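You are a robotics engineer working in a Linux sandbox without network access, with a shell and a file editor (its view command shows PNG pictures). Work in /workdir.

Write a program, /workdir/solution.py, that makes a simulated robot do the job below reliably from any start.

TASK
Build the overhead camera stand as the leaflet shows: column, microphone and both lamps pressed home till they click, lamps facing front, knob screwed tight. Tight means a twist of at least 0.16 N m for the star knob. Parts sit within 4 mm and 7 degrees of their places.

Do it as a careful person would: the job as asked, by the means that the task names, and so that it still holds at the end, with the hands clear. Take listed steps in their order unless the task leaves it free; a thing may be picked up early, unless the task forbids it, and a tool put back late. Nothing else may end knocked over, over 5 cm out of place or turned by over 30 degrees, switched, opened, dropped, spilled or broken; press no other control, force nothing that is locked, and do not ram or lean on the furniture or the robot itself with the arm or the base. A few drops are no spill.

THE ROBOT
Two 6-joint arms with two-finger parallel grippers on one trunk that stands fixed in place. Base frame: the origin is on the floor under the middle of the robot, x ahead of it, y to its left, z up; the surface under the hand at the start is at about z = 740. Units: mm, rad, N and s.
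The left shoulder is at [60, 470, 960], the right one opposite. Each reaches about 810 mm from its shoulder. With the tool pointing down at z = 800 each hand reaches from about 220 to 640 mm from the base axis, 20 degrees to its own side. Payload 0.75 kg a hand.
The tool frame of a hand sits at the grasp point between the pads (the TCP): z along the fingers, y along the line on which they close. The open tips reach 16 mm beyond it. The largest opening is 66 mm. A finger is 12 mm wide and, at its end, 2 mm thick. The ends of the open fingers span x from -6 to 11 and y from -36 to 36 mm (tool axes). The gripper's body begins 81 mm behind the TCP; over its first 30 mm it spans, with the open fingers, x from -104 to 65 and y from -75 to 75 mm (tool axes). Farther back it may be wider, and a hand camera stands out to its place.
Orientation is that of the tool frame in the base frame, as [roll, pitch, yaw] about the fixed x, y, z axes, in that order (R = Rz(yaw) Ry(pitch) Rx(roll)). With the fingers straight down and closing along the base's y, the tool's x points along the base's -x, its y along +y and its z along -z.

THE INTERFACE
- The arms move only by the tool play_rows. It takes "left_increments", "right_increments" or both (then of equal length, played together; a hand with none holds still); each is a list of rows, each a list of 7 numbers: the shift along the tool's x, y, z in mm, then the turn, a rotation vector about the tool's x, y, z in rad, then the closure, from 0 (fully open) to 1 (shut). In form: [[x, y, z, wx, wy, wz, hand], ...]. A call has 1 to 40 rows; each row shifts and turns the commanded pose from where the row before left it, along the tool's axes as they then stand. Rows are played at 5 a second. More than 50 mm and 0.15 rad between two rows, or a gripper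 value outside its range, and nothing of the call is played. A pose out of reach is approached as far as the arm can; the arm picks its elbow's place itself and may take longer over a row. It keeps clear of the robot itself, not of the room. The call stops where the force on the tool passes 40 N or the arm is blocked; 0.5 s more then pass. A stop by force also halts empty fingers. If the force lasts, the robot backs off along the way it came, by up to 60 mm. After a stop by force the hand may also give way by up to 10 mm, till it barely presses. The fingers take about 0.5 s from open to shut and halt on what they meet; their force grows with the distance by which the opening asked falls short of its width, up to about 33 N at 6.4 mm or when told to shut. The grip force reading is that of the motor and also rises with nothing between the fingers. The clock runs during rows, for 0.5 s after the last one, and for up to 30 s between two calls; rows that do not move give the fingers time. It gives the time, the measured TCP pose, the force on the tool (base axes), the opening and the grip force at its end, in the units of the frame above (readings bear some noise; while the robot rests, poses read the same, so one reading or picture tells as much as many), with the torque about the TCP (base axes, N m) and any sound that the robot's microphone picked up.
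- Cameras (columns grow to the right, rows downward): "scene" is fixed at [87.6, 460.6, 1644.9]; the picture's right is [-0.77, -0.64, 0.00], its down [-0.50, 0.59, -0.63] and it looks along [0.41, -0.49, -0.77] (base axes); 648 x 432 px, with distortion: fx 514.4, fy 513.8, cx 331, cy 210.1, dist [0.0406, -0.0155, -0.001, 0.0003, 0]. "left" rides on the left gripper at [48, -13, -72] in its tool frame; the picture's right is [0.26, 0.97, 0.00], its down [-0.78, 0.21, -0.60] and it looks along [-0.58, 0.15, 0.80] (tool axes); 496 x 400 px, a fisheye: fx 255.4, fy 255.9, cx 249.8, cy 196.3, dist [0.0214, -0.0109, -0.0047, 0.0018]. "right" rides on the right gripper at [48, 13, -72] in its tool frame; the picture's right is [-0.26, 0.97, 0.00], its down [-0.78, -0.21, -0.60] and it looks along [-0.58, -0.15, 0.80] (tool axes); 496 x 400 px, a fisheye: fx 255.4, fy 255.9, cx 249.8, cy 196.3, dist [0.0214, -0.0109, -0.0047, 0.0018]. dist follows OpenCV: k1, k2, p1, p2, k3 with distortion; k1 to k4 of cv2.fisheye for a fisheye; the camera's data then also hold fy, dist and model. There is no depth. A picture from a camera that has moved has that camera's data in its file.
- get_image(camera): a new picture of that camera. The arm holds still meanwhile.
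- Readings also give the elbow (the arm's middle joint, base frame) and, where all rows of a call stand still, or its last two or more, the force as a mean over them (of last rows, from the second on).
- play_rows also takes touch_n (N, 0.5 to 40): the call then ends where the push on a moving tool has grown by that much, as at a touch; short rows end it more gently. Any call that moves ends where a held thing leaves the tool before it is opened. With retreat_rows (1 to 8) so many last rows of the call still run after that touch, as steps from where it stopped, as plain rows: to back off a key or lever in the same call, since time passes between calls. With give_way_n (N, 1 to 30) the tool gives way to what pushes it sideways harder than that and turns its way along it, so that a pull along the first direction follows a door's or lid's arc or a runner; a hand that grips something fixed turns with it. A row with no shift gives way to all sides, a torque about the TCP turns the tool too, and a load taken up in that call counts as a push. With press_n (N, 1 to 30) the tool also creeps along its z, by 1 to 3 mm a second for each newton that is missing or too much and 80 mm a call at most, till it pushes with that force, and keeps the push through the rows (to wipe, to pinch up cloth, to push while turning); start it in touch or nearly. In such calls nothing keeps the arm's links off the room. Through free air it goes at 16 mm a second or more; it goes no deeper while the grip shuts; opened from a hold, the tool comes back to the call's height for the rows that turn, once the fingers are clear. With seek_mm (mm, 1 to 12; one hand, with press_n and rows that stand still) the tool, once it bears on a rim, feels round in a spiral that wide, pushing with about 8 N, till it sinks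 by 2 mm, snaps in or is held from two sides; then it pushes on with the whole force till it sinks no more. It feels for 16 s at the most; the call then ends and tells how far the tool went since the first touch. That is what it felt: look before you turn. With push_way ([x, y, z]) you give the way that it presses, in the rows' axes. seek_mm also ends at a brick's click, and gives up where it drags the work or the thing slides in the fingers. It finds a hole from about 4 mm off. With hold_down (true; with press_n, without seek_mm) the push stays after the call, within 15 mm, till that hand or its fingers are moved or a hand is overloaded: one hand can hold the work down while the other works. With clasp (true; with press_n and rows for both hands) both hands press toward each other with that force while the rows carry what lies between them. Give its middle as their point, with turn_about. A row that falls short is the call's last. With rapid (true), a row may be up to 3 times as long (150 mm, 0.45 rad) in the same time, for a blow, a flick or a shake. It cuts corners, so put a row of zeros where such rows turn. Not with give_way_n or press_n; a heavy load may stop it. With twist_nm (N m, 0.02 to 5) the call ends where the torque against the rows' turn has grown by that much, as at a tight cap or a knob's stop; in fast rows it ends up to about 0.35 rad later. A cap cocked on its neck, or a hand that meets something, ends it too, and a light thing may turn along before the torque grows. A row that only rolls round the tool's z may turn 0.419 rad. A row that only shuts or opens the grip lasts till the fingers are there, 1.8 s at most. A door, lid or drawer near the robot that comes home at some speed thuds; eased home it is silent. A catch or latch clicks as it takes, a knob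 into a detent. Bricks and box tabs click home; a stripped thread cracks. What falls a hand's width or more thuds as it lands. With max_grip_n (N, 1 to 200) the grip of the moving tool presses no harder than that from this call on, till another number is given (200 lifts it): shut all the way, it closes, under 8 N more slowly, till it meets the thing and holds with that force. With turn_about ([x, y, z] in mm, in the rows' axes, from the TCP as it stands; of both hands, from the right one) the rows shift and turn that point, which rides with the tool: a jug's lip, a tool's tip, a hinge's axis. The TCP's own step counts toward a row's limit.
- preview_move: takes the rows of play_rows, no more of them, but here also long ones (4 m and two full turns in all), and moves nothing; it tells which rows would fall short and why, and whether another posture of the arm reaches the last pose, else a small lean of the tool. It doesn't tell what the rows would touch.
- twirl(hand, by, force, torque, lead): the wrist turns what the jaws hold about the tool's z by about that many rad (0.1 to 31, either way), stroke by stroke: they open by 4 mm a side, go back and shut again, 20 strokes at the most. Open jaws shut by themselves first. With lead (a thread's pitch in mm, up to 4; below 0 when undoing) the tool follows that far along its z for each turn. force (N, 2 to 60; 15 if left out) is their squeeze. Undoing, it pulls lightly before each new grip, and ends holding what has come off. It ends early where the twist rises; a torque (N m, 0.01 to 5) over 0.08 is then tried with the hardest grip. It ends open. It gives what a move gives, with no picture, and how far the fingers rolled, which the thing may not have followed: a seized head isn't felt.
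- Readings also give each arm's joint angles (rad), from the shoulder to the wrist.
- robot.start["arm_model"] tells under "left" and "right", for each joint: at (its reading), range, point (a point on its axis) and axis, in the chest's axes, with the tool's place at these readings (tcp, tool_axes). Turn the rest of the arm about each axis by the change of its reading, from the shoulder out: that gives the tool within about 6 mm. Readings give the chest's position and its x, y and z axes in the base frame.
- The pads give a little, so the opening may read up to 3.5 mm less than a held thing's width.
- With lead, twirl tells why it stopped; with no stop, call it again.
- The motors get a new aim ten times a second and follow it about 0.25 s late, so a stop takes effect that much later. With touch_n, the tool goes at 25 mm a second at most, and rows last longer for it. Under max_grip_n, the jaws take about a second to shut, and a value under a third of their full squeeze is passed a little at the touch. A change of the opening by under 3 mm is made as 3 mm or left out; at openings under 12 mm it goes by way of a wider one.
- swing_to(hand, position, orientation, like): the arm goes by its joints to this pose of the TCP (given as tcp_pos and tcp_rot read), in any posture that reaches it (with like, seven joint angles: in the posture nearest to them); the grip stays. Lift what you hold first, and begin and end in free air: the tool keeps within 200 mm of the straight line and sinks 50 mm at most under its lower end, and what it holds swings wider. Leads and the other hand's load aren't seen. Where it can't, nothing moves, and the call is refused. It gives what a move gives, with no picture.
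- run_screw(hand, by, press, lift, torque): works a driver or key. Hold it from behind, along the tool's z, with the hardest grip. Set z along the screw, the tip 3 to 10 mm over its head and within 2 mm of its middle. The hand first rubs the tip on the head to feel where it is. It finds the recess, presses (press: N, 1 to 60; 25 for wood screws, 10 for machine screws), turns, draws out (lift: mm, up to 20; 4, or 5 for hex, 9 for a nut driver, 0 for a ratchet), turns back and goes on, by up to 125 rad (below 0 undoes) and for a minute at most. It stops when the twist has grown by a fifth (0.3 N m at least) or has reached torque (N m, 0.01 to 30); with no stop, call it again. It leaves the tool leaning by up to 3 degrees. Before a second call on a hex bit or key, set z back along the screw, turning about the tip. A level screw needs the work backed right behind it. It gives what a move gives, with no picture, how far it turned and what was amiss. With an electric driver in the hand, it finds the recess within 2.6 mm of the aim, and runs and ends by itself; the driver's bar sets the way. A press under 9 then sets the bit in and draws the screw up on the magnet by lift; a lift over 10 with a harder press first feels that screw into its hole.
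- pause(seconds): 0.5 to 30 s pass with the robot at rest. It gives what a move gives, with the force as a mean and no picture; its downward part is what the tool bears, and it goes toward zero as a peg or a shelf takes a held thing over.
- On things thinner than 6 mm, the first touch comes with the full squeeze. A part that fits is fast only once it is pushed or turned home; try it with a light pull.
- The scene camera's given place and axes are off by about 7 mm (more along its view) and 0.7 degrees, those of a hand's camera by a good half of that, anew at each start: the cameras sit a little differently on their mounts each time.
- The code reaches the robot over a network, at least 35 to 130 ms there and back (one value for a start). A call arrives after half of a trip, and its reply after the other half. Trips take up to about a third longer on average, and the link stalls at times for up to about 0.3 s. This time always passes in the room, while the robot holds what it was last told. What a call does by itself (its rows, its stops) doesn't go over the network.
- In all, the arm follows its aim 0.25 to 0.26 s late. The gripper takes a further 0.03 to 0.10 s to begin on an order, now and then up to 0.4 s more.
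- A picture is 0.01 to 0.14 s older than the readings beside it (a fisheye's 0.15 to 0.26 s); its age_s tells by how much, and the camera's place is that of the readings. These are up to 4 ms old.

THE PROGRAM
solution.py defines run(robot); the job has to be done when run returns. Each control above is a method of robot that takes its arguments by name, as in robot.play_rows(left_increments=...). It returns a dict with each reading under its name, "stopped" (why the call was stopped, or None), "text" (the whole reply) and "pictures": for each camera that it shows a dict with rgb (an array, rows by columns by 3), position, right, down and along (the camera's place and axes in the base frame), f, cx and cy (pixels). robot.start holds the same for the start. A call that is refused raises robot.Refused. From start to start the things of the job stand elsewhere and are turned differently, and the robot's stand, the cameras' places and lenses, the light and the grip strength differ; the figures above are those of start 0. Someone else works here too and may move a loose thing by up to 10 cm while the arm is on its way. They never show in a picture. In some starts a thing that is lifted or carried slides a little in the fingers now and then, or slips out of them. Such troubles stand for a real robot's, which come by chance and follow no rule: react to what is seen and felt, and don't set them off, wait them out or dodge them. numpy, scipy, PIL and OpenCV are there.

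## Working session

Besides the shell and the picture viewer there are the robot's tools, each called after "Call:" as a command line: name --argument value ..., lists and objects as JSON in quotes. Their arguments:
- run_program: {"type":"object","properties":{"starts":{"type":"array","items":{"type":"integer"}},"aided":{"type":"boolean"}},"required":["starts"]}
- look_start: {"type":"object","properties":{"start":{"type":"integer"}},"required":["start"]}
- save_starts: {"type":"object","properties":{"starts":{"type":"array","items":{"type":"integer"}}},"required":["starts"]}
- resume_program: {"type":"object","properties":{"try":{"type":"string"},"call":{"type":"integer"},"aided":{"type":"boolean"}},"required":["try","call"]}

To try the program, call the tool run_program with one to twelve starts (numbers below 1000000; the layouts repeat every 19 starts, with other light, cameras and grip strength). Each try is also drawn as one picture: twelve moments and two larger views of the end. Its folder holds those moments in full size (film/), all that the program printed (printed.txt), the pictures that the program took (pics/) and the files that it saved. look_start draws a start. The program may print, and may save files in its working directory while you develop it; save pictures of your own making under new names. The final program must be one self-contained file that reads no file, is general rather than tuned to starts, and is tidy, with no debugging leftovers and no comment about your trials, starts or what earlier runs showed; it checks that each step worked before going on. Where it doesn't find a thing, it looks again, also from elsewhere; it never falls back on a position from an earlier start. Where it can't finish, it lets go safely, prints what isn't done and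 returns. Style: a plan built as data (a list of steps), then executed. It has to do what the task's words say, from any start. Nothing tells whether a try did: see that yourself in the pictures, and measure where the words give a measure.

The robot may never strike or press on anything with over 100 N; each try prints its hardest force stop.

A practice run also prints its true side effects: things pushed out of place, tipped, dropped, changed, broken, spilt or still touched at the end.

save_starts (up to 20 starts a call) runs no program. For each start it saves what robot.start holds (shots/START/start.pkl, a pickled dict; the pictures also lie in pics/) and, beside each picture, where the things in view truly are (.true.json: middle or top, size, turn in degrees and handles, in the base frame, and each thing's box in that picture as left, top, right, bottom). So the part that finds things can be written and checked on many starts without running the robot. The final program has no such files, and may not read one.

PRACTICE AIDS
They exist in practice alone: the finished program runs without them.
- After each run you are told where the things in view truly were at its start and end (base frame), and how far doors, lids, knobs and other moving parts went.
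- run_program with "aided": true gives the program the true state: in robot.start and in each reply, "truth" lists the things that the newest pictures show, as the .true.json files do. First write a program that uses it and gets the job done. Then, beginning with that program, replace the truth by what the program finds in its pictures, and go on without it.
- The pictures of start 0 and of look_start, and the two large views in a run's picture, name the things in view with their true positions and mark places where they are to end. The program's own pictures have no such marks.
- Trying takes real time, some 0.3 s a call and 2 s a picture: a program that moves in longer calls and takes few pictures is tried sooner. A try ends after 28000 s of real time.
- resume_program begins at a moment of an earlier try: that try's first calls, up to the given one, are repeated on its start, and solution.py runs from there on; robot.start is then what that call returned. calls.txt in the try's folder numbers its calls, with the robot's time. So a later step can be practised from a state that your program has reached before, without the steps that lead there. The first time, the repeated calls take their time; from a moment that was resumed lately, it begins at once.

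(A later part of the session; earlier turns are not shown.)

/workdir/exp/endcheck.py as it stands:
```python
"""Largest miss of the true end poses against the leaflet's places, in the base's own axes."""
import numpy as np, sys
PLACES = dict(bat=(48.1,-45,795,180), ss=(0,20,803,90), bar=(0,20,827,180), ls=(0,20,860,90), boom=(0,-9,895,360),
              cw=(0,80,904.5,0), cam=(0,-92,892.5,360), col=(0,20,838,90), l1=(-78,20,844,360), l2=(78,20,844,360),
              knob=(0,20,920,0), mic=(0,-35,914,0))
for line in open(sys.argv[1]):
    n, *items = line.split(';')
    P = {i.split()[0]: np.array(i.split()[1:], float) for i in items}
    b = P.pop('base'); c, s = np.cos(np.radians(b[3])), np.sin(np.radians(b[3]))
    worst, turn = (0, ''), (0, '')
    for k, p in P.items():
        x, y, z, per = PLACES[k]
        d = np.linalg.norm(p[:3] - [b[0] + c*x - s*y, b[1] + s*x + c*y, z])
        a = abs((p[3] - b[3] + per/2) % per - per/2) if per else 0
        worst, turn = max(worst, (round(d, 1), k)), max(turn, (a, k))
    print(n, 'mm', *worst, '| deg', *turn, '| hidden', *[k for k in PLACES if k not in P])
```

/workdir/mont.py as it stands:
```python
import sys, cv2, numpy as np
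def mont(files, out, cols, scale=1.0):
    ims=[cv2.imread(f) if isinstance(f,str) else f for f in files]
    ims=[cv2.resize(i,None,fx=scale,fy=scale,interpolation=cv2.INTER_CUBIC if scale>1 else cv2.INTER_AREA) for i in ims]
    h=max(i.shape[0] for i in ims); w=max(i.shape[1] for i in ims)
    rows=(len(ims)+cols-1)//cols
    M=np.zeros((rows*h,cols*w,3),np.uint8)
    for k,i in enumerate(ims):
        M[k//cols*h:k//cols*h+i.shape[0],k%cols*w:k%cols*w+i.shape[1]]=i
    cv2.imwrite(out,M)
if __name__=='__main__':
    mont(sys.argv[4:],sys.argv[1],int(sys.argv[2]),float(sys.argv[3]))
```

Call:
run_program --starts '[163,164,165,166,167,168,169,170,171,172,173,174]'

```text
start 163: the program ran to its end; ended at 977 s after 489 calls; force stops 0; side effects: none; picture: runs/057_start163/film.png
truly, at the start (base frame, mm): camera stand base middle [478.0, 73.0, 766.0], turned -102.0 degrees; battery pack middle [414.0, -337.0, 777.0], turned 6.0 degrees; short spacer middle [543.0, 314.0, 769.0], turned -82.0 degrees; lamp bar middle [454.0, 372.0, 779.0], turned -82.0 degrees; long spacer middle [533.0, 383.0, 778.0], turned -82.0 degrees; camera boom middle [421.0, -90.0, 781.0], turned -90.0 degrees; counterweight middle [342.0, -313.0, 760.0], turned 123.0 degrees; small camera middle [340.0, -230.0, 766.0], turned -90.0 degrees; square column middle [523.0, 452.0, 824.0], turned -82.0 degrees; little lamp middle [369.0, 405.0, 776.0], turned -82.0 degrees; little lamp middle [381.0, 316.0, 776.0], turned -82.0 degrees; star knob middle [410.0, -170.0, 771.0], turned -90.0 degrees; microphone middle [420.0, -245.0, 781.0], turned -90.0 degrees; boom parts board middle [415.0, -170.0, 753.0], turned -90.0 degrees; column parts board middle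 [449.0, 371.0, 753.0], turned -82.0 degrees; leaflet middle [677.0, -263.0, 873.0], turned -95.0 degrees
truly, at the end (base frame, mm): camera stand base middle [307.0, 71.0, 766.0], turned -99.0 degrees; battery pack middle [255.0, 31.0, 795.0], turned 81.0 degrees; short spacer middle [327.0, 68.0, 803.0], turned -99.0 degrees; lamp bar middle [327.0, 69.0, 827.0], turned -99.0 degrees; long spacer middle [327.0, 68.0, 860.0], turned -99.0 degrees; camera boom middle [298.0, 73.0, 895.0], turned -99.0 degrees; counterweight middle [385.0, 59.0, 904.0], turned -65.0 degrees; small camera middle [216.0, 87.0, 892.0], turned -99.0 degrees; little lamp middle [338.0, 146.0, 844.0], turned -98.0 degrees; little lamp middle [315.0, -9.0, 844.0], turned -98.0 degrees; star knob middle [327.0, 68.0, 920.0], turned -78.0 degrees; microphone middle [272.0, 77.0, 914.0], turned -56.0 degrees; column parts board middle [449.0, 371.0, 753.0], turned -82.0 degrees; blue drape middle [615.0, 663.0, 758.0], its own corners [[581.0, 676.0, 741.0], [516.0, 603.0, 759.0], [674.0, 651.0, 741.0], [635.0, 747.0, 741.0]], 28% lying open; boom parts board middle [415.0, -170.0, 753.0], turned -90.0 degrees
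Trouble: the camera slipped out
All is done.

start 164: the program ran to its end; ended at 895 s after 455 calls; force stops 0; side effects: none; picture: runs/057_start164/film.png
truly, at the start (base frame, mm): camera stand base middle [478.0, 91.0, 766.0], turned -81.0 degrees; battery pack middle [500.0, -240.0, 781.0], turned -90.0 degrees; short spacer middle [515.0, 297.0, 769.0], turned -85.0 degrees; lamp bar middle [430.0, 360.0, 779.0], turned -85.0 degrees; long spacer middle [509.0, 367.0, 778.0], turned -85.0 degrees; camera boom middle [421.0, -90.0, 781.0], turned -90.0 degrees; counterweight middle [459.0, -339.0, 752.0], turned -123.0 degrees; small camera middle [340.0, -230.0, 766.0], turned -90.0 degrees; square column middle [503.0, 437.0, 824.0], turned -85.0 degrees; little lamp middle [346.0, 398.0, 776.0], turned -85.0 degrees; little lamp middle [354.0, 308.0, 776.0], turned -85.0 degrees; star knob middle [410.0, -170.0, 771.0], turned -90.0 degrees; microphone middle [436.0, -248.0, 768.0], turned -84.0 degrees; column parts board middle [425.0, 360.0, 753.0], turned -85.0 degrees; boom parts board middle [415.0, -170.0, 753.0], turned -90.0 degrees
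truly, at the end (base frame, mm): camera stand base middle [322.0, 69.0, 766.0], turned -89.0 degrees; battery pack middle [277.0, 20.0, 795.0], turned -89.0 degrees; lamp bar middle [342.0, 69.0, 827.0], turned -89.0 degrees; long spacer middle [342.0, 69.0, 860.0], turned -180.0 degrees; camera boom middle [313.0, 70.0, 895.0], turned -91.0 degrees; counterweight middle [401.0, 68.0, 904.0], turned -133.0 degrees; small camera middle [230.0, 71.0, 893.0], turned -90.0 degrees; little lamp middle [341.0, 147.0, 844.0], turned -90.0 degrees; little lamp middle [343.0, -9.0, 844.0], turned -88.0 degrees; star knob middle [342.0, 69.0, 920.0], turned -98.0 degrees; microphone middle [287.0, 70.0, 915.0], turned -110.0 degrees; column parts board middle [425.0, 360.0, 753.0], turned -85.0 degrees; blue drape middle [615.0, 663.0, 758.0], its own corners [[581.0, 676.0, 741.0], [516.0, 603.0, 759.0], [674.0, 651.0, 741.0], [635.0, 747.0, 741.0]], 28% lying open; boom parts board middle [414.0, -170.0, 753.0], turned -90.0 degrees
All is done.

start 165: the program ran to its end; ended at 947 s after 468 calls; force stops 0; side effects: none; picture: runs/057_start165/film.png
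truly, at the start (base frame, mm): camera stand base middle [467.0, 69.0, 766.0], turned -83.0 degrees; battery pack middle [453.0, -338.0, 777.0], turned -122.0 degrees; short spacer middle [525.0, 289.0, 769.0], turned -98.0 degrees; lamp bar middle [455.0, 369.0, 779.0], turned -98.0 degrees; long spacer middle [534.0, 358.0, 778.0], turned -98.0 degrees; camera boom middle [421.0, -90.0, 781.0], turned -90.0 degrees; counterweight middle [350.0, -327.0, 752.0], turned -150.0 degrees; small camera middle [340.0, -230.0, 766.0], turned -90.0 degrees; square column middle [544.0, 428.0, 824.0], turned -98.0 degrees; little lamp middle [382.0, 424.0, 776.0], turned -98.0 degrees; little lamp middle [370.0, 335.0, 776.0], turned -98.0 degrees; star knob middle [410.0, -170.0, 771.0], turned -90.0 degrees; microphone middle [438.0, -214.0, 768.0], turned -4.0 degrees; boom parts board middle [415.0, -170.0, 753.0], turned -90.0 degrees; column parts board middle [450.0, 369.0, 753.0], turned -98.0 degrees
truly, at the end (base frame, mm): camera stand base middle [294.0, 59.0, 766.0], turned -91.0 degrees; battery pack middle [249.0, 12.0, 795.0], turned -90.0 degrees; lamp bar middle [315.0, 59.0, 827.0], turned -91.0 degrees; long spacer middle [314.0, 58.0, 860.0], turned 178.0 degrees; camera boom middle [285.0, 60.0, 895.0], turned -92.0 degrees; counterweight middle [374.0, 56.0, 904.0], turned -145.0 degrees; small camera middle [202.0, 62.0, 892.0], turned -92.0 degrees; little lamp middle [316.0, 137.0, 844.0], turned -91.0 degrees; little lamp middle [313.0, -19.0, 844.0], turned -90.0 degrees; star knob middle [314.0, 59.0, 920.0], turned -71.0 degrees; microphone middle [259.0, 61.0, 914.0], turned -80.0 degrees; column parts board middle [450.0, 369.0, 753.0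], turned -98.0 degrees; blue drape middle [614.0, 664.0, 758.0], its own corners [[581.0, 677.0, 741.0], [516.0, 603.0, 759.0], [674.0, 652.0, 741.0], [634.0, 747.0, 741.0]], 28% lying open; boom parts board middle [414.0, -169.0, 753.0], turned -90.0 degrees
All is done.

start 166: the program ran to its end; ended at 997 s after 506 calls; force stops 0; side effects: none; picture: runs/057_start166/film.png
truly, at the start (base frame, mm): camera stand base middle [550.0, -35.0, 766.0], turned -95.0 degrees; battery pack middle [615.0, -437.0, 777.0], turned -51.0 degrees; short spacer middle [642.0, 189.0, 769.0], turned -92.0 degrees; lamp bar middle [563.0, 261.0, 779.0], turned -92.0 degrees; long spacer middle [643.0, 259.0, 778.0], turned -92.0 degrees; camera boom middle [521.0, -190.0, 781.0], turned -90.0 degrees; counterweight middle [603.0, -282.0, 770.0], turned -104.0 degrees; small camera middle [440.0, -330.0, 766.0], turned -90.0 degrees; square column middle [645.0, 329.0, 824.0], turned -92.0 degrees; little lamp middle [485.0, 308.0, 776.0], turned -92.0 degrees; little lamp middle [482.0, 218.0, 776.0], turned -92.0 degrees; star knob middle [510.0, -270.0, 771.0], turned -90.0 degrees; microphone middle [524.0, -333.0, 768.0], turned 178.0 degrees; boom parts board middle [515.0, -270.0, 753.0], turned -90.0 degrees
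truly, at the end (base frame, mm): camera stand base middle [383.0, 35.0, 766.0], turned -88.0 degrees; battery pack middle [340.0, -15.0, 795.0], turned 92.0 degrees; lamp bar middle [403.0, 36.0, 827.0], turned -88.0 degrees; long spacer middle [403.0, 35.0, 860.0], turned -179.0 degrees; camera boom middle [374.0, 35.0, 895.0], turned -89.0 degrees; counterweight middle [462.0, 36.0, 904.0], turned -68.0 degrees; small camera middle [290.0, 34.0, 893.0], turned -89.0 degrees; little lamp middle [401.0, 114.0, 844.0], turned -88.0 degrees; little lamp middle [405.0, -42.0, 844.0], turned -89.0 degrees; star knob middle [403.0, 36.0, 920.0], turned -73.0 degrees; microphone middle [348.0, 35.0, 914.0], turned -80.0 degrees; boom parts board middle [515.0, -270.0, 753.0], turned -90.0 degrees; column parts board middle [559.0, 261.0, 753.0], turned -92.0 degrees
All is done.

start 167: the program ran to its end; ended at 1006 s after 496 calls; force stops 0; side effects: none; picture: runs/057_start167/film.png
truly, at the start (base frame, mm): camera stand base middle [528.0, -15.0, 766.0], turned -97.0 degrees; battery pack middle [550.0, -340.0, 781.0], turned -90.0 degrees; short spacer middle [586.0, 185.0, 769.0], turned -86.0 degrees; lamp bar middle [501.0, 250.0, 779.0], turned -86.0 degrees; long spacer middle [581.0, 255.0, 778.0], turned -86.0 degrees; camera boom middle [471.0, -190.0, 781.0], turned -90.0 degrees; counterweight middle [445.0, -439.0, 752.0], turned -15.0 degrees; small camera middle [390.0, -330.0, 766.0], turned -90.0 degrees; square column middle [577.0, 325.0, 824.0], turned -86.0 degrees; little lamp middle [419.0, 290.0, 776.0], turned -86.0 degrees; little lamp middle [424.0, 200.0, 776.0], turned -86.0 degrees; star knob middle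 [460.0, -270.0, 771.0], turned -90.0 degrees; microphone middle [470.0, -345.0, 781.0], turned -90.0 degrees; boom parts board middle [465.0, -270.0, 753.0], turned -90.0 degrees; blue drape middle [665.0, 563.0, 758.0], its own corners [[631.0, 576.0, 741.0], [566.0, 503.0, 759.0], [724.0, 551.0, 741.0], [685.0, 647.0, 741.0]], 28% lying open; leaflet middle [755.0, -318.0, 873.0], turned -100.0 degrees
truly, at the end (base frame, mm): camera stand base middle [341.0, -36.0, 766.0], turned -91.0 degrees; battery pack middle [296.0, -84.0, 795.0], turned -91.0 degrees; lamp bar middle [361.0, -36.0, 827.0], turned -91.0 degrees; long spacer middle [362.0, -37.0, 860.0], turned -91.0 degrees; camera boom middle [332.0, -36.0, 895.0], turned -91.0 degrees; counterweight middle [421.0, -37.0, 905.0], turned 22.0 degrees; small camera middle [249.0, -35.0, 892.0], turned -91.0 degrees; square column middle [361.0, -36.0, 838.0], turned 179.0 degrees; little lamp middle [362.0, 42.0, 844.0], turned -91.0 degrees; little lamp middle [360.0, -114.0, 844.0], turned -90.0 degrees; star knob middle [361.0, -36.0, 920.0], turned -54.0 degrees; microphone middle [306.0, -36.0, 914.0], turned -43.0 degrees; boom parts board middle [463.0, -270.0, 753.0], turned -90.0 degrees; column parts board middle [496.0, 250.0, 753.0], turned -86.0 degrees; blue drape middle [665.0, 563.0, 758.0], its own corners [[631.0, 576.0, 741.0], [566.0, 503.0, 759.0], [724.0, 551.0, 741.0], [685.0, 647.0, 741.0]], 28% lying open
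All is done.

start 168: the program ran to its end; ended at 959 s after 471 calls; force stops 0; side effects: none; picture: runs/057_start168/film.png
truly, at the start (base frame, mm): camera stand base middle [493.0, -111.0, 766.0], turned -97.0 degrees; battery pack middle [307.0, -413.0, 777.0], turned -40.0 degrees; short spacer middle [576.0, 102.0, 769.0], turned -91.0 degrees; lamp bar middle [497.0, 173.0, 779.0], turned -91.0 degrees; long spacer middle [577.0, 172.0, 778.0], turned -91.0 degrees; camera boom middle [471.0, -290.0, 781.0], turned -90.0 degrees; counterweight middle [518.0, -377.0, 770.0], turned -122.0 degrees; small camera middle [390.0, -430.0, 766.0], turned -90.0 degrees; square column middle [578.0, 242.0, 824.0], turned -91.0 degrees; little lamp middle [418.0, 219.0, 776.0], turned -91.0 degrees; little lamp middle [417.0, 129.0, 776.0], turned -91.0 degrees; star knob middle [460.0, -370.0, 771.0], turned -90.0 degrees; microphone middle [462.0, -436.0, 768.0], turned 149.0 degrees; boom parts board middle [465.0, -370.0, 753.0], turned -90.0 degrees; leaflet middle [760.0, -332.0, 873.0], turned -93.0 degrees; column parts board middle [492.0, 173.0, 753.0], turned -91.0 degrees
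truly, at the end (base frame, mm): camera stand base middle [336.0, -62.0, 766.0], turned -88.0 degrees; battery pack middle [293.0, -112.0, 795.0], turned 92.0 degrees; short spacer middle [356.0, -62.0, 803.0], turned -178.0 degrees; lamp bar middle [356.0, -61.0, 827.0], turned -88.0 degrees; long spacer middle [356.0, -62.0, 860.0], turned -178.0 degrees; camera boom middle [327.0, -63.0, 895.0], turned -88.0 degrees; counterweight middle [415.0, -60.0, 904.0], turned -94.0 degrees; small camera middle [244.0, -67.0, 892.0], turned -88.0 degrees; square column middle [356.0, -62.0, 838.0], turned -178.0 degrees; little lamp middle [353.0, 16.0, 844.0], turned -87.0 degrees; little lamp middle [359.0, -139.0, 844.0], turned -88.0 degrees; star knob middle [356.0, -62.0, 920.0], turned -37.0 degrees; microphone middle [301.0, -64.0, 914.0], turned 179.0 degrees; boom parts board middle [464.0, -370.0, 753.0], turned -90.0 degrees; blue drape middle [665.0, 463.0, 758.0], its own corners [[631.0, 476.0, 741.0], [566.0, 403.0, 759.0], [724.0, 451.0, 741.0], [685.0, 547.0, 741.0]], 28% lying open
All is done.

start 169: the program ran to its end; ended at 926 s after 464 calls; force stops 0; side effects: none; picture: runs/057_start169/film.png
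truly, at the start (base frame, mm): camera stand base middle [449.0, 20.0, 766.0], turned -81.0 degrees; battery pack middle [500.0, -290.0, 781.0], turned -90.0 degrees; short spacer middle [517.0, 247.0, 769.0], turned -85.0 degrees; lamp bar middle [431.0, 310.0, 779.0], turned -85.0 degrees; long spacer middle [511.0, 317.0, 778.0], turned -85.0 degrees; camera boom middle [421.0, -140.0, 781.0], turned -90.0 degrees; counterweight middle [500.0, -220.0, 770.0], turned -90.0 degrees; small camera middle [340.0, -280.0, 766.0], turned -90.0 degrees; square column middle [504.0, 387.0, 824.0], turned -85.0 degrees; little lamp middle [347.0, 347.0, 776.0], turned -85.0 degrees; little lamp middle [356.0, 258.0, 776.0], turned -85.0 degrees; star knob middle [429.0, -230.0, 771.0], turned 171.0 degrees; microphone middle [401.0, -285.0, 768.0], turned -27.0 degrees; column parts board middle [426.0, 309.0, 753.0], turned -85.0 degrees; boom parts board middle [415.0, -220.0, 753.0], turned -90.0 degrees
truly, at the end (base frame, mm): camera stand base middle [318.0, 19.0, 766.0], turned -82.0 degrees; battery pack middle [280.0, -34.0, 795.0], turned -81.0 degrees; short spacer middle [339.0, 22.0, 803.0], turned -172.0 degrees; lamp bar middle [338.0, 22.0, 827.0], turned -83.0 degrees; long spacer middle [339.0, 22.0, 860.0], turned -173.0 degrees; camera boom middle [310.0, 18.0, 895.0], turned -83.0 degrees; counterweight middle [398.0, 30.0, 904.0], turned -83.0 degrees; small camera middle [227.0, 8.0, 893.0], turned -83.0 degrees; little lamp middle [328.0, 99.0, 844.0], turned -82.0 degrees; little lamp middle [348.0, -55.0, 844.0], turned -83.0 degrees; star knob middle [338.0, 22.0, 920.0], turned -177.0 degrees; microphone middle [284.0, 15.0, 914.0],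 turned -92.0 degrees; column parts board middle [426.0, 309.0, 753.0], turned -85.0 degrees; boom parts board middle [415.0, -220.0, 753.0], turned -90.0 degrees; blue drape middle [615.0, 613.0, 758.0], its own corners [[581.0, 626.0, 741.0], [516.0, 553.0, 759.0], [674.0, 601.0, 741.0], [635.0, 697.0, 741.0]], 28% lying open
All is done.

start 170: the program ran to its end; ended at 984 s after 487 calls; force stops 0; side effects: none; picture: runs/057_start170/film.png
truly, at the start (base frame, mm): camera stand base middle [524.0, 15.0, 766.0], turned -94.0 degrees; battery pack middle [394.0, -402.0, 751.0], turned -178.0 degrees; short spacer middle [625.0, 398.0, 751.0], turned 123.0 degrees; lamp bar middle [470.0, 280.0, 779.0], turned -90.0 degrees; long spacer middle [550.0, 280.0, 778.0], turned -90.0 degrees; camera boom middle [471.0, -140.0, 781.0], turned -90.0 degrees; counterweight middle [521.0, -308.0, 770.0], turned 122.0 degrees; small camera middle [390.0, -280.0, 766.0], turned -90.0 degrees; square column middle [550.0, 350.0, 824.0], turned -90.0 degrees; little lamp middle [390.0, 325.0, 776.0], turned -90.0 degrees; little lamp middle [390.0, 235.0, 776.0], turned -90.0 degrees; star knob middle [460.0, -220.0, 771.0], turned -90.0 degrees; microphone middle [470.0, -295.0, 781.0], turned -90.0 degrees; column parts board middle [465.0, 280.0, 753.0], turned -90.0 degrees; boom parts board middle [465.0, -220.0, 753.0], turned -90.0 degrees
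truly, at the end (base frame, mm): camera stand base middle [336.0, 32.0, 766.0], turned -93.0 degrees; battery pack middle [289.0, -15.0, 795.0], turned 89.0 degrees; lamp bar middle [356.0, 31.0, 827.0], turned -93.0 degrees; long spacer middle [355.0, 31.0, 860.0], turned 178.0 degrees; camera boom middle [326.0, 32.0, 895.0], turned -93.0 degrees; counterweight middle [415.0, 27.0, 904.0], turned 158.0 degrees; small camera middle [244.0, 36.0, 893.0], turned -93.0 degrees; little lamp middle [359.0, 109.0, 844.0], turned -92.0 degrees; little lamp middle [352.0, -47.0, 844.0], turned -90.0 degrees; star knob middle [356.0, 31.0, 920.0], turned -70.0 degrees; microphone middle [300.0, 33.0, 914.0], turned -48.0 degrees; column parts board middle [465.0, 280.0, 753.0], turned -90.0 degrees; boom parts board middle [465.0, -220.0, 753.0], turned -90.0 degrees
All is done.

start 171: the program ran to its end; ended at 960 s after 470 calls; force stops 0; side effects: none; picture: runs/057_start171/film.png
truly, at the start (base frame, mm): camera stand base middle [531.0, -23.0, 766.0], turned -69.0 degrees; battery pack middle [289.0, -289.0, 777.0], turned 160.0 degrees; short spacer middle [587.0, 181.0, 769.0], turned -86.0 degrees; lamp bar middle [502.0, 245.0, 779.0], turned -86.0 degrees; long spacer middle [582.0, 251.0, 778.0], turned -86.0 degrees; camera boom middle [471.0, -190.0, 781.0], turned -90.0 degrees; counterweight middle [569.0, -343.0, 770.0], turned 90.0 degrees; small camera middle [390.0, -330.0, 766.0], turned -90.0 degrees; square column middle [577.0, 320.0, 824.0], turned -86.0 degrees; little lamp middle [419.0, 284.0, 776.0], turned -86.0 degrees; little lamp middle [425.0, 194.0, 776.0], turned -86.0 degrees; star knob middle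 [460.0, -270.0, 771.0], turned -90.0 degrees; microphone middle [470.0, -345.0, 781.0], turned -90.0 degrees; boom parts board middle [465.0, -270.0, 753.0], turned -90.0 degrees; blue drape middle [664.0, 564.0, 758.0], its own corners [[631.0, 577.0, 741.0], [566.0, 503.0, 759.0], [724.0, 552.0, 741.0], [684.0, 647.0, 741.0]], 28% lying open
truly, at the end (base frame, mm): camera stand base middle [338.0, -40.0, 766.0], turned -89.0 degrees; battery pack middle [293.0, -89.0, 795.0], turned -90.0 degrees; short spacer middle [358.0, -40.0, 803.0], turned -178.0 degrees; lamp bar middle [358.0, -40.0, 827.0], turned -89.0 degrees; long spacer middle [358.0, -40.0, 860.0], turned -89.0 degrees; camera boom middle [329.0, -40.0, 895.0], turned -89.0 degrees; counterweight middle [418.0, -39.0, 904.0], turned 117.0 degrees; small camera middle [245.0, -42.0, 893.0], turned -88.0 degrees; square column middle [358.0, -40.0, 838.0], turned -179.0 degrees; little lamp middle [356.0, 38.0, 844.0], turned -89.0 degrees; little lamp middle [360.0, -118.0, 844.0], turned -89.0 degrees; star knob middle [358.0, -40.0, 920.0], turned -53.0 degrees; microphone middle [303.0, -41.0, 914.0], turned -41.0 degrees; boom parts board middle [464.0, -270.0, 753.0], turned -90.0 degrees; column parts board middle [497.0, 244.0, 753.0], turned -86.0 degrees; blue drape middle [664.0, 564.0, 758.0], its own corners [[631.0, 577.0, 741.0], [566.0, 503.0, 759.0], [724.0, 552.0, 741.0], [684.0, 647.0, 741.0]], 28% lying open
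All is done.

start 172: the program ran to its end; ended at 1048 s after 497 calls; force stops 0; side effects: none; picture: runs/057_start172/film.png
truly, at the start (base frame, mm): camera stand base middle [544.0, -27.0, 766.0], turned -80.0 degrees; battery pack middle [610.0, -341.0, 781.0], turned -91.0 degrees; short spacer middle [639.0, 212.0, 769.0], turned -84.0 degrees; lamp bar middle [552.0, 274.0, 779.0], turned -84.0 degrees; long spacer middle [632.0, 282.0, 778.0], turned -84.0 degrees; camera boom middle [533.0, -190.0, 781.0], turned -91.0 degrees; counterweight middle [359.0, -348.0, 752.0], turned -3.0 degrees; small camera middle [450.0, -328.0, 766.0], turned -91.0 degrees; square column middle [625.0, 351.0, 824.0], turned -84.0 degrees; little lamp middle [468.0, 310.0, 776.0], turned -84.0 degrees; little lamp middle [477.0, 221.0, 776.0], turned -84.0 degrees; star knob middle [521.0, -270.0, 771.0], turned -91.0 degrees; microphone middle [530.0, -345.0, 781.0], turned -91.0 degrees; column parts board middle [547.0, 273.0, 753.0], turned -84.0 degrees; boom parts board middle [526.0, -270.0, 753.0], turned -91.0 degrees
truly, at the end (base frame, mm): camera stand base middle [397.0, -49.0, 766.0], turned -90.0 degrees; battery pack middle [352.0, -96.0, 795.0], turned -91.0 degrees; short spacer middle [417.0, -49.0, 803.0], turned 180.0 degrees; lamp bar middle [418.0, -49.0, 827.0], turned -91.0 degrees; long spacer middle [418.0, -50.0, 860.0], turned 179.0 degrees; camera boom middle [388.0, -49.0, 895.0], turned -91.0 degrees; counterweight middle [477.0, -50.0, 904.0], turned 63.0 degrees; small camera middle [306.0, -47.0, 893.0], turned -91.0 degrees; square column middle [417.0, -49.0, 838.0], turned 179.0 degrees; little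 lamp middle [418.0, 29.0, 844.0], turned -92.0 degrees; little lamp middle [417.0, -127.0, 844.0], turned -91.0 degrees; star knob middle [417.0, -49.0, 920.0], turned -85.0 degrees; microphone middle [362.0, -48.0, 915.0], turned -48.0 degrees; boom parts board middle [526.0, -270.0, 753.0], turned -91.0 degrees; column parts board middle [547.0, 273.0, 753.0], turned -84.0 degrees
All is done.

start 173: the program ran to its end; ended at 1061 s after 474 calls; force stops 0; side effects: none; picture: runs/057_start173/film.png
truly, at the start (base frame, mm): camera stand base middle [441.0, -59.0, 766.0], turned -91.0 degrees; battery pack middle [380.0, -487.0, 777.0], turned 172.0 degrees; short spacer middle [549.0, 130.0, 769.0], turned -80.0 degrees; lamp bar middle [458.0, 185.0, 779.0], turned -80.0 degrees; long spacer middle [537.0, 199.0, 778.0], turned -80.0 degrees; camera boom middle [421.0, -240.0, 781.0], turned -90.0 degrees; counterweight middle [520.0, -481.0, 752.0], turned -69.0 degrees; small camera middle [340.0, -380.0, 766.0], turned -90.0 degrees; square column middle [525.0, 268.0, 824.0], turned -80.0 degrees; little lamp middle [371.0, 216.0, 776.0], turned -80.0 degrees; little lamp middle [387.0, 127.0, 776.0], turned -80.0 degrees; star knob middle [410.0, -320.0, 771.0], turned -90.0 degrees; microphone middle [420.0, -395.0, 781.0], turned -90.0 degrees; boom parts board middle [415.0, -320.0, 753.0], turned -90.0 degrees; column parts board middle [453.0, 184.0, 753.0], turned -80.0 degrees; leaflet middle [735.0, -357.0, 873.0], turned -78.0 degrees
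truly, at the end (base frame, mm): camera stand base middle [360.0, -64.0, 766.0], turned -91.0 degrees; battery pack middle [314.0, -112.0, 795.0], turned -91.0 degrees; short spacer middle [380.0, -65.0, 803.0], turned -91.0 degrees; lamp bar middle [380.0, -65.0, 827.0], turned -91.0 degrees; long spacer middle [380.0, -65.0, 860.0], turned -90.0 degrees; camera boom middle [351.0, -65.0, 895.0], turned -90.0 degrees; counterweight middle [439.0, -65.0, 904.0], turned -82.0 degrees; small camera middle [268.0, -64.0, 892.0], turned -90.0 degrees; square column middle [380.0, -65.0, 838.0], turned 180.0 degrees; little lamp middle [380.0, 13.0, 844.0], turned -91.0 degrees; little lamp middle [379.0, -143.0, 844.0], turned -91.0 degrees; microphone middle [324.0, -65.0, 914.0], turned -44.0 degrees; boom parts board middle [414.0, -321.0, 753.0], turned -90.0 degrees; blue drape middle [615.0, 513.0, 758.0], its own corners [[581.0, 526.0, 741.0], [516.0, 453.0, 759.0], [674.0, 501.0, 741.0], [635.0, 597.0, 741.0]], 28% lying open; column parts board middle [453.0, 184.0, 753.0], turned -80.0 degrees
All is done.

start 174: the program ran to its end; ended at 912 s after 466 calls; force stops 0; side effects: none; picture: runs/057_start174/film.png
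truly, at the start (base frame, mm): camera stand base middle [503.0, 17.0, 766.0], turned -90.0 degrees; battery pack middle [528.0, -388.0, 777.0], turned 151.0 degrees; short spacer middle [550.0, 210.0, 769.0], turned -90.0 degrees; lamp bar middle [470.0, 280.0, 779.0], turned -90.0 degrees; long spacer middle [623.0, 417.0, 760.0], turned -61.0 degrees; camera boom middle [471.0, -140.0, 781.0], turned -90.0 degrees; counterweight middle [528.0, -293.0, 770.0], turned -63.0 degrees; small camera middle [390.0, -280.0, 766.0], turned -90.0 degrees; square column middle [550.0, 350.0, 824.0], turned -90.0 degrees; little lamp middle [390.0, 325.0, 776.0], turned -90.0 degrees; little lamp middle [390.0, 235.0, 776.0], turned -90.0 degrees; star knob middle [460.0, -220.0, 771.0], turned -90.0 degrees; microphone middle [470.0, -295.0, 781.0], turned -90.0 degrees; boom parts board middle [465.0, -220.0, 753.0], turned -90.0 degrees; column parts board middle [465.0, 280.0, 753.0], turned -90.0 degrees
truly, at the end (base frame, mm): camera stand base middle [348.0, 31.0, 766.0], turned -90.0 degrees; battery pack middle [303.0, -17.0, 795.0], turned -90.0 degrees; lamp bar middle [368.0, 31.0, 827.0], turned -90.0 degrees; long spacer middle [368.0, 31.0, 860.0], turned 179.0 degrees; camera boom middle [339.0, 31.0, 895.0], turned -91.0 degrees; counterweight middle [427.0, 30.0, 905.0], turned -30.0 degrees; small camera middle [256.0, 33.0, 892.0], turned -91.0 degrees; little lamp middle [368.0, 109.0, 844.0], turned -90.0 degrees; little lamp middle [367.0, -47.0, 844.0], turned -90.0 degrees; star knob middle [368.0, 31.0, 920.0], turned -70.0 degrees; microphone middle [312.0, 32.0, 914.0], turned -47.0 degrees; column parts board middle [465.0, 280.0, 753.0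], turned -90.0 degrees; boom parts board middle [465.0, -220.0, 753.0], turned -90.0 degrees; blue drape middle [665.0, 613.0, 758.0], its own corners [[631.0, 626.0, 741.0], [566.0, 553.0, 759.0], [724.0, 601.0, 741.0], [685.0, 697.0, 741.0]], 28% lying open
All is done.
```

```bash
cd /workdir; cat > tmp/end057.txt <<'EOF'
163;base 307 71 766 -99;bat 255 31 795 81;ss 327 68 803 -99;bar 327 69 827 -99;ls 327 68 860 -99;boom 298 73 895 -99;cw 385 59 904 -65;cam 216 87 892 -99;l1 338 146 844 -98;l2 315 -9 844 -98;knob 327 68 920 -78;mic 272 77 914 -56
164;base 322 69 766 -89;bat 277 20 795 -89;bar 342 69 827 -89;ls 342 69 860 -180;boom 313 70 895 -91;cw 401 68 904 -133;cam 230 71 893 -90;l1 341 147 844 -90;l2 343 -9 844 -88;knob 342 69 920 -98;mic 287 70 915 -110
165;base 294 59 766 -91;bat 249 12 795 -90;bar 315 59 827 -91;ls 314 58 860 178;boom 285 60 895 -92;cw 374 56 904 -145;cam 202 62 892 -92;l1 316 137 844 -91;l2 313 -19 844 -90;knob 314 59 920 -71;mic 259 61 914 -80
166;base 383 35 766 -88;bat 340 -15 795 92;bar 403 36 827 -88;ls 403 35 860 -179;boom 374 35 895 -89;cw 462 36 904 -68;cam 290 34 893 -89;l1 401 114 844 -88;l2 405 -42 844 -89;knob 403 36 920 -73;mic 348 35 914 -80
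167;base 341 -36 766 -91;bat 296 -84 795 -91;bar 361 -36 827 -91;ls 362 -37 860 -91;boom 332 -36 895 -91;cw 421 -37 905 22;cam 249 -35 892 -91;col 361 -36 838 179;l1 362 42 844 -91;l2 360 -114 844 -90;knob 361 -36 920 -54;mic 306 -36 914 -43
168;base 336 -62 766 -88;bat 293 -112 795 92;ss 356 -62 803 -178;bar 356 -61 827 -88;ls 356 -62 860 -178;boom 327 -63 895 -88;cw 415 -60 904 -94;cam 244 -67 892 -88;col 356 -62 838 -178;l1 353 16 844 -87;l2 359 -139 844 -88;knob 356 -62 920 -37;mic 301 -64 914 179
169;base 318 19 766 -82;bat 280 -34 795 -81;ss 339 22 803 -172;bar 338 22 827 -83;ls 339 22 860 -173;boom 310 18 895 -83;cw 398 30 904 -83;cam 227 8 893 -83;l1 328 99 844 -82;l2 348 -55 844 -83;knob 338 22 920 -177;mic 284 15 914 -92
170;base 336 32 766 -93;bat 289 -15 795 89;bar 356 31 827 -93;ls 355 31 860 178;boom 326 32 895 -93;cw 415 27 904 158;cam 244 36 893 -93;l1 359 109 844 -92;l2 352 -47 844 -90;knob 356 31 920 -70;mic 300 33 914 -48
171;base 338 -40 766 -89;bat 293 -89 795 -90;ss 358 -40 803 -178;bar 358 -40 827 -89;ls 358 -40 860 -89;boom 329 -40 895 -89;cw 418 -39 904 117;cam 245 -42 893 -88;col 358 -40 838 -179;l1 356 38 844 -89;l2 360 -118 844 -89;knob 358 -40 920 -53;mic 303 -41 914 -41
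172;base 397 -49 766 -90;bat 352 -96 795 -91;ss 417 -49 803 180;bar 418 -49 827 -91;ls 418 -50 860 179;boom 388 -49 895 -91;cw 477 -50 904 63;cam 306 -47 893 -91;col 417 -49 838 179;l1 418 29 844 -92;l2 417 -127 844 -91;knob 417 -49 920 -85;mic 362 -48 915 -48
173;base 360 -64 766 -91;bat 314 -112 795 -91;ss 380 -65 803 -91;bar 380 -65 827 -91;ls 380 -65 860 -90;boom 351 -65 895 -90;cw 439 -65 904 -82;cam 268 -64 892 -90;col 380 -65 838 180;l1 380 13 844 -91;l2 379 -143 844 -91;mic 324 -65 914 -44
174;base 348 31 766 -90;bat 303 -17 795 -90;bar 368 31 827 -90;ls 368 31 860 179;boom 339 31 895 -91;cw 427 30 905 -30;cam 256 33 892 -91;l1 368 109 844 -90;l2 367 -47 844 -90;knob 368 31 920 -70;mic 312 32 914 -47
EOF
python3 exp/endcheck.py tmp/end057.txt; python3 mont.py tmp/m.png 2 1.0 $(ls runs/057_start173/pics/*right.png | tail -1) $(ls runs/057_start163/pics/*right.png | tail -1); cmp solution.py vers/final_057.py && cmp solution.py runs/057_start174/solution.py && echo "solution.py is the tested file"
```

```text
163 mm 1.7 cam | deg 1.0 l2 | hidden col
164 mm 3.6 cam | deg 2.0 boom | hidden ss col
165 mm 1.7 cw | deg 1.0 ls | hidden ss col
166 mm 2.5 cam | deg 1.0 ls | hidden ss col
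167 mm 1.2 ls | deg 1.0 l2 | hidden ss
168 mm 1.9 cam | deg 1.0 l1 | hidden
169 mm 1.9 cam | deg 1.0 ls | hidden col
170 mm 1.4 bat | deg 3.0 l2 | hidden ss col
171 mm 1.2 cam | deg 1.0 ss | hidden
172 mm 2.3 cam | deg 2.0 l1 | hidden
173 mm 1.9 mic | deg 1.0 ls | hidden knob
174 mm 2.1 cam | deg 1.0 ls | hidden ss col
solution.py is the tested file
```

View /workdir/tmp/m.png

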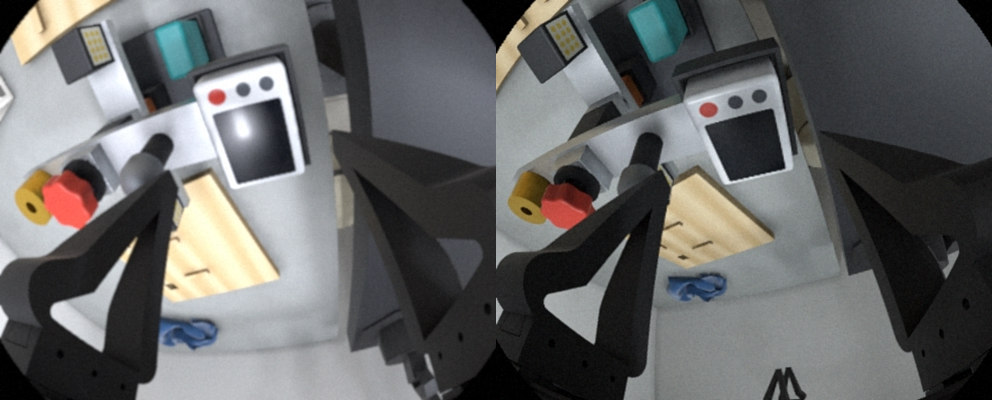

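```bash
cd /workdir; for r in $(ls runs | cut -c1-3 | sort -u | head -9); do d=$(ls -d runs/${r}_* | head -1); echo "$r n=$(ls -d runs/${r}_* | wc -l) calls=$(wc -l < $d/calls.txt) truth=$(grep -c truth $d/solution.py) lines=$(wc -l < $d/solution.py)"; done; cmp solution.py vers/final_057.py && echo final-in-place
```

```text
68:041 (resume 115@494, aided probe): camera seated (304,-45,893) => run 040 = 12/12. Run 042 = same FINAL bui
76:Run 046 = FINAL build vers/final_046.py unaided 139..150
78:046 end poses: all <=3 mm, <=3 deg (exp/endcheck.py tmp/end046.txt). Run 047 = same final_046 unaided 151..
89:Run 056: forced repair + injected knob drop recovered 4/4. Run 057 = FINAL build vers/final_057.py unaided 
003 n=1 calls=19 truth=0 lines=42
004 n=1 calls=243 truth=3 lines=65
005 n=1 calls=49 truth=4 lines=87
006 n=3 calls=167 truth=4 lines=103
007 n=1 calls=85 truth=2 lines=100
008 n=10 calls=108 truth=3 lines=583
009 n=1 calls=106 truth=2 lines=674
010 n=4 calls=522 truth=2 lines=1882
011 n=1 calls=203 truth=4 lines=1985
final-in-place
```

```bash
cd /workdir && cmp solution.py vers/final_057.py && echo identical && python3 -m py_compile solution.py && echo compiles && wc -l solution.py && grep -nE "open\(|truth|pickle|np\.load|imread|imwrite|np\.save" solution.py; ls; ls -d */ | head -30
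```

```text
identical
compiles
2520 solution.py
__pycache__
build.sh
dev.sh
exp
mont.py
nt.sh
pics
runs
shots
solution.py
src
start0
tmp
vers
__pycache__/
exp/
pics/
runs/
shots/
src/
start0/
tmp/
vers/
```

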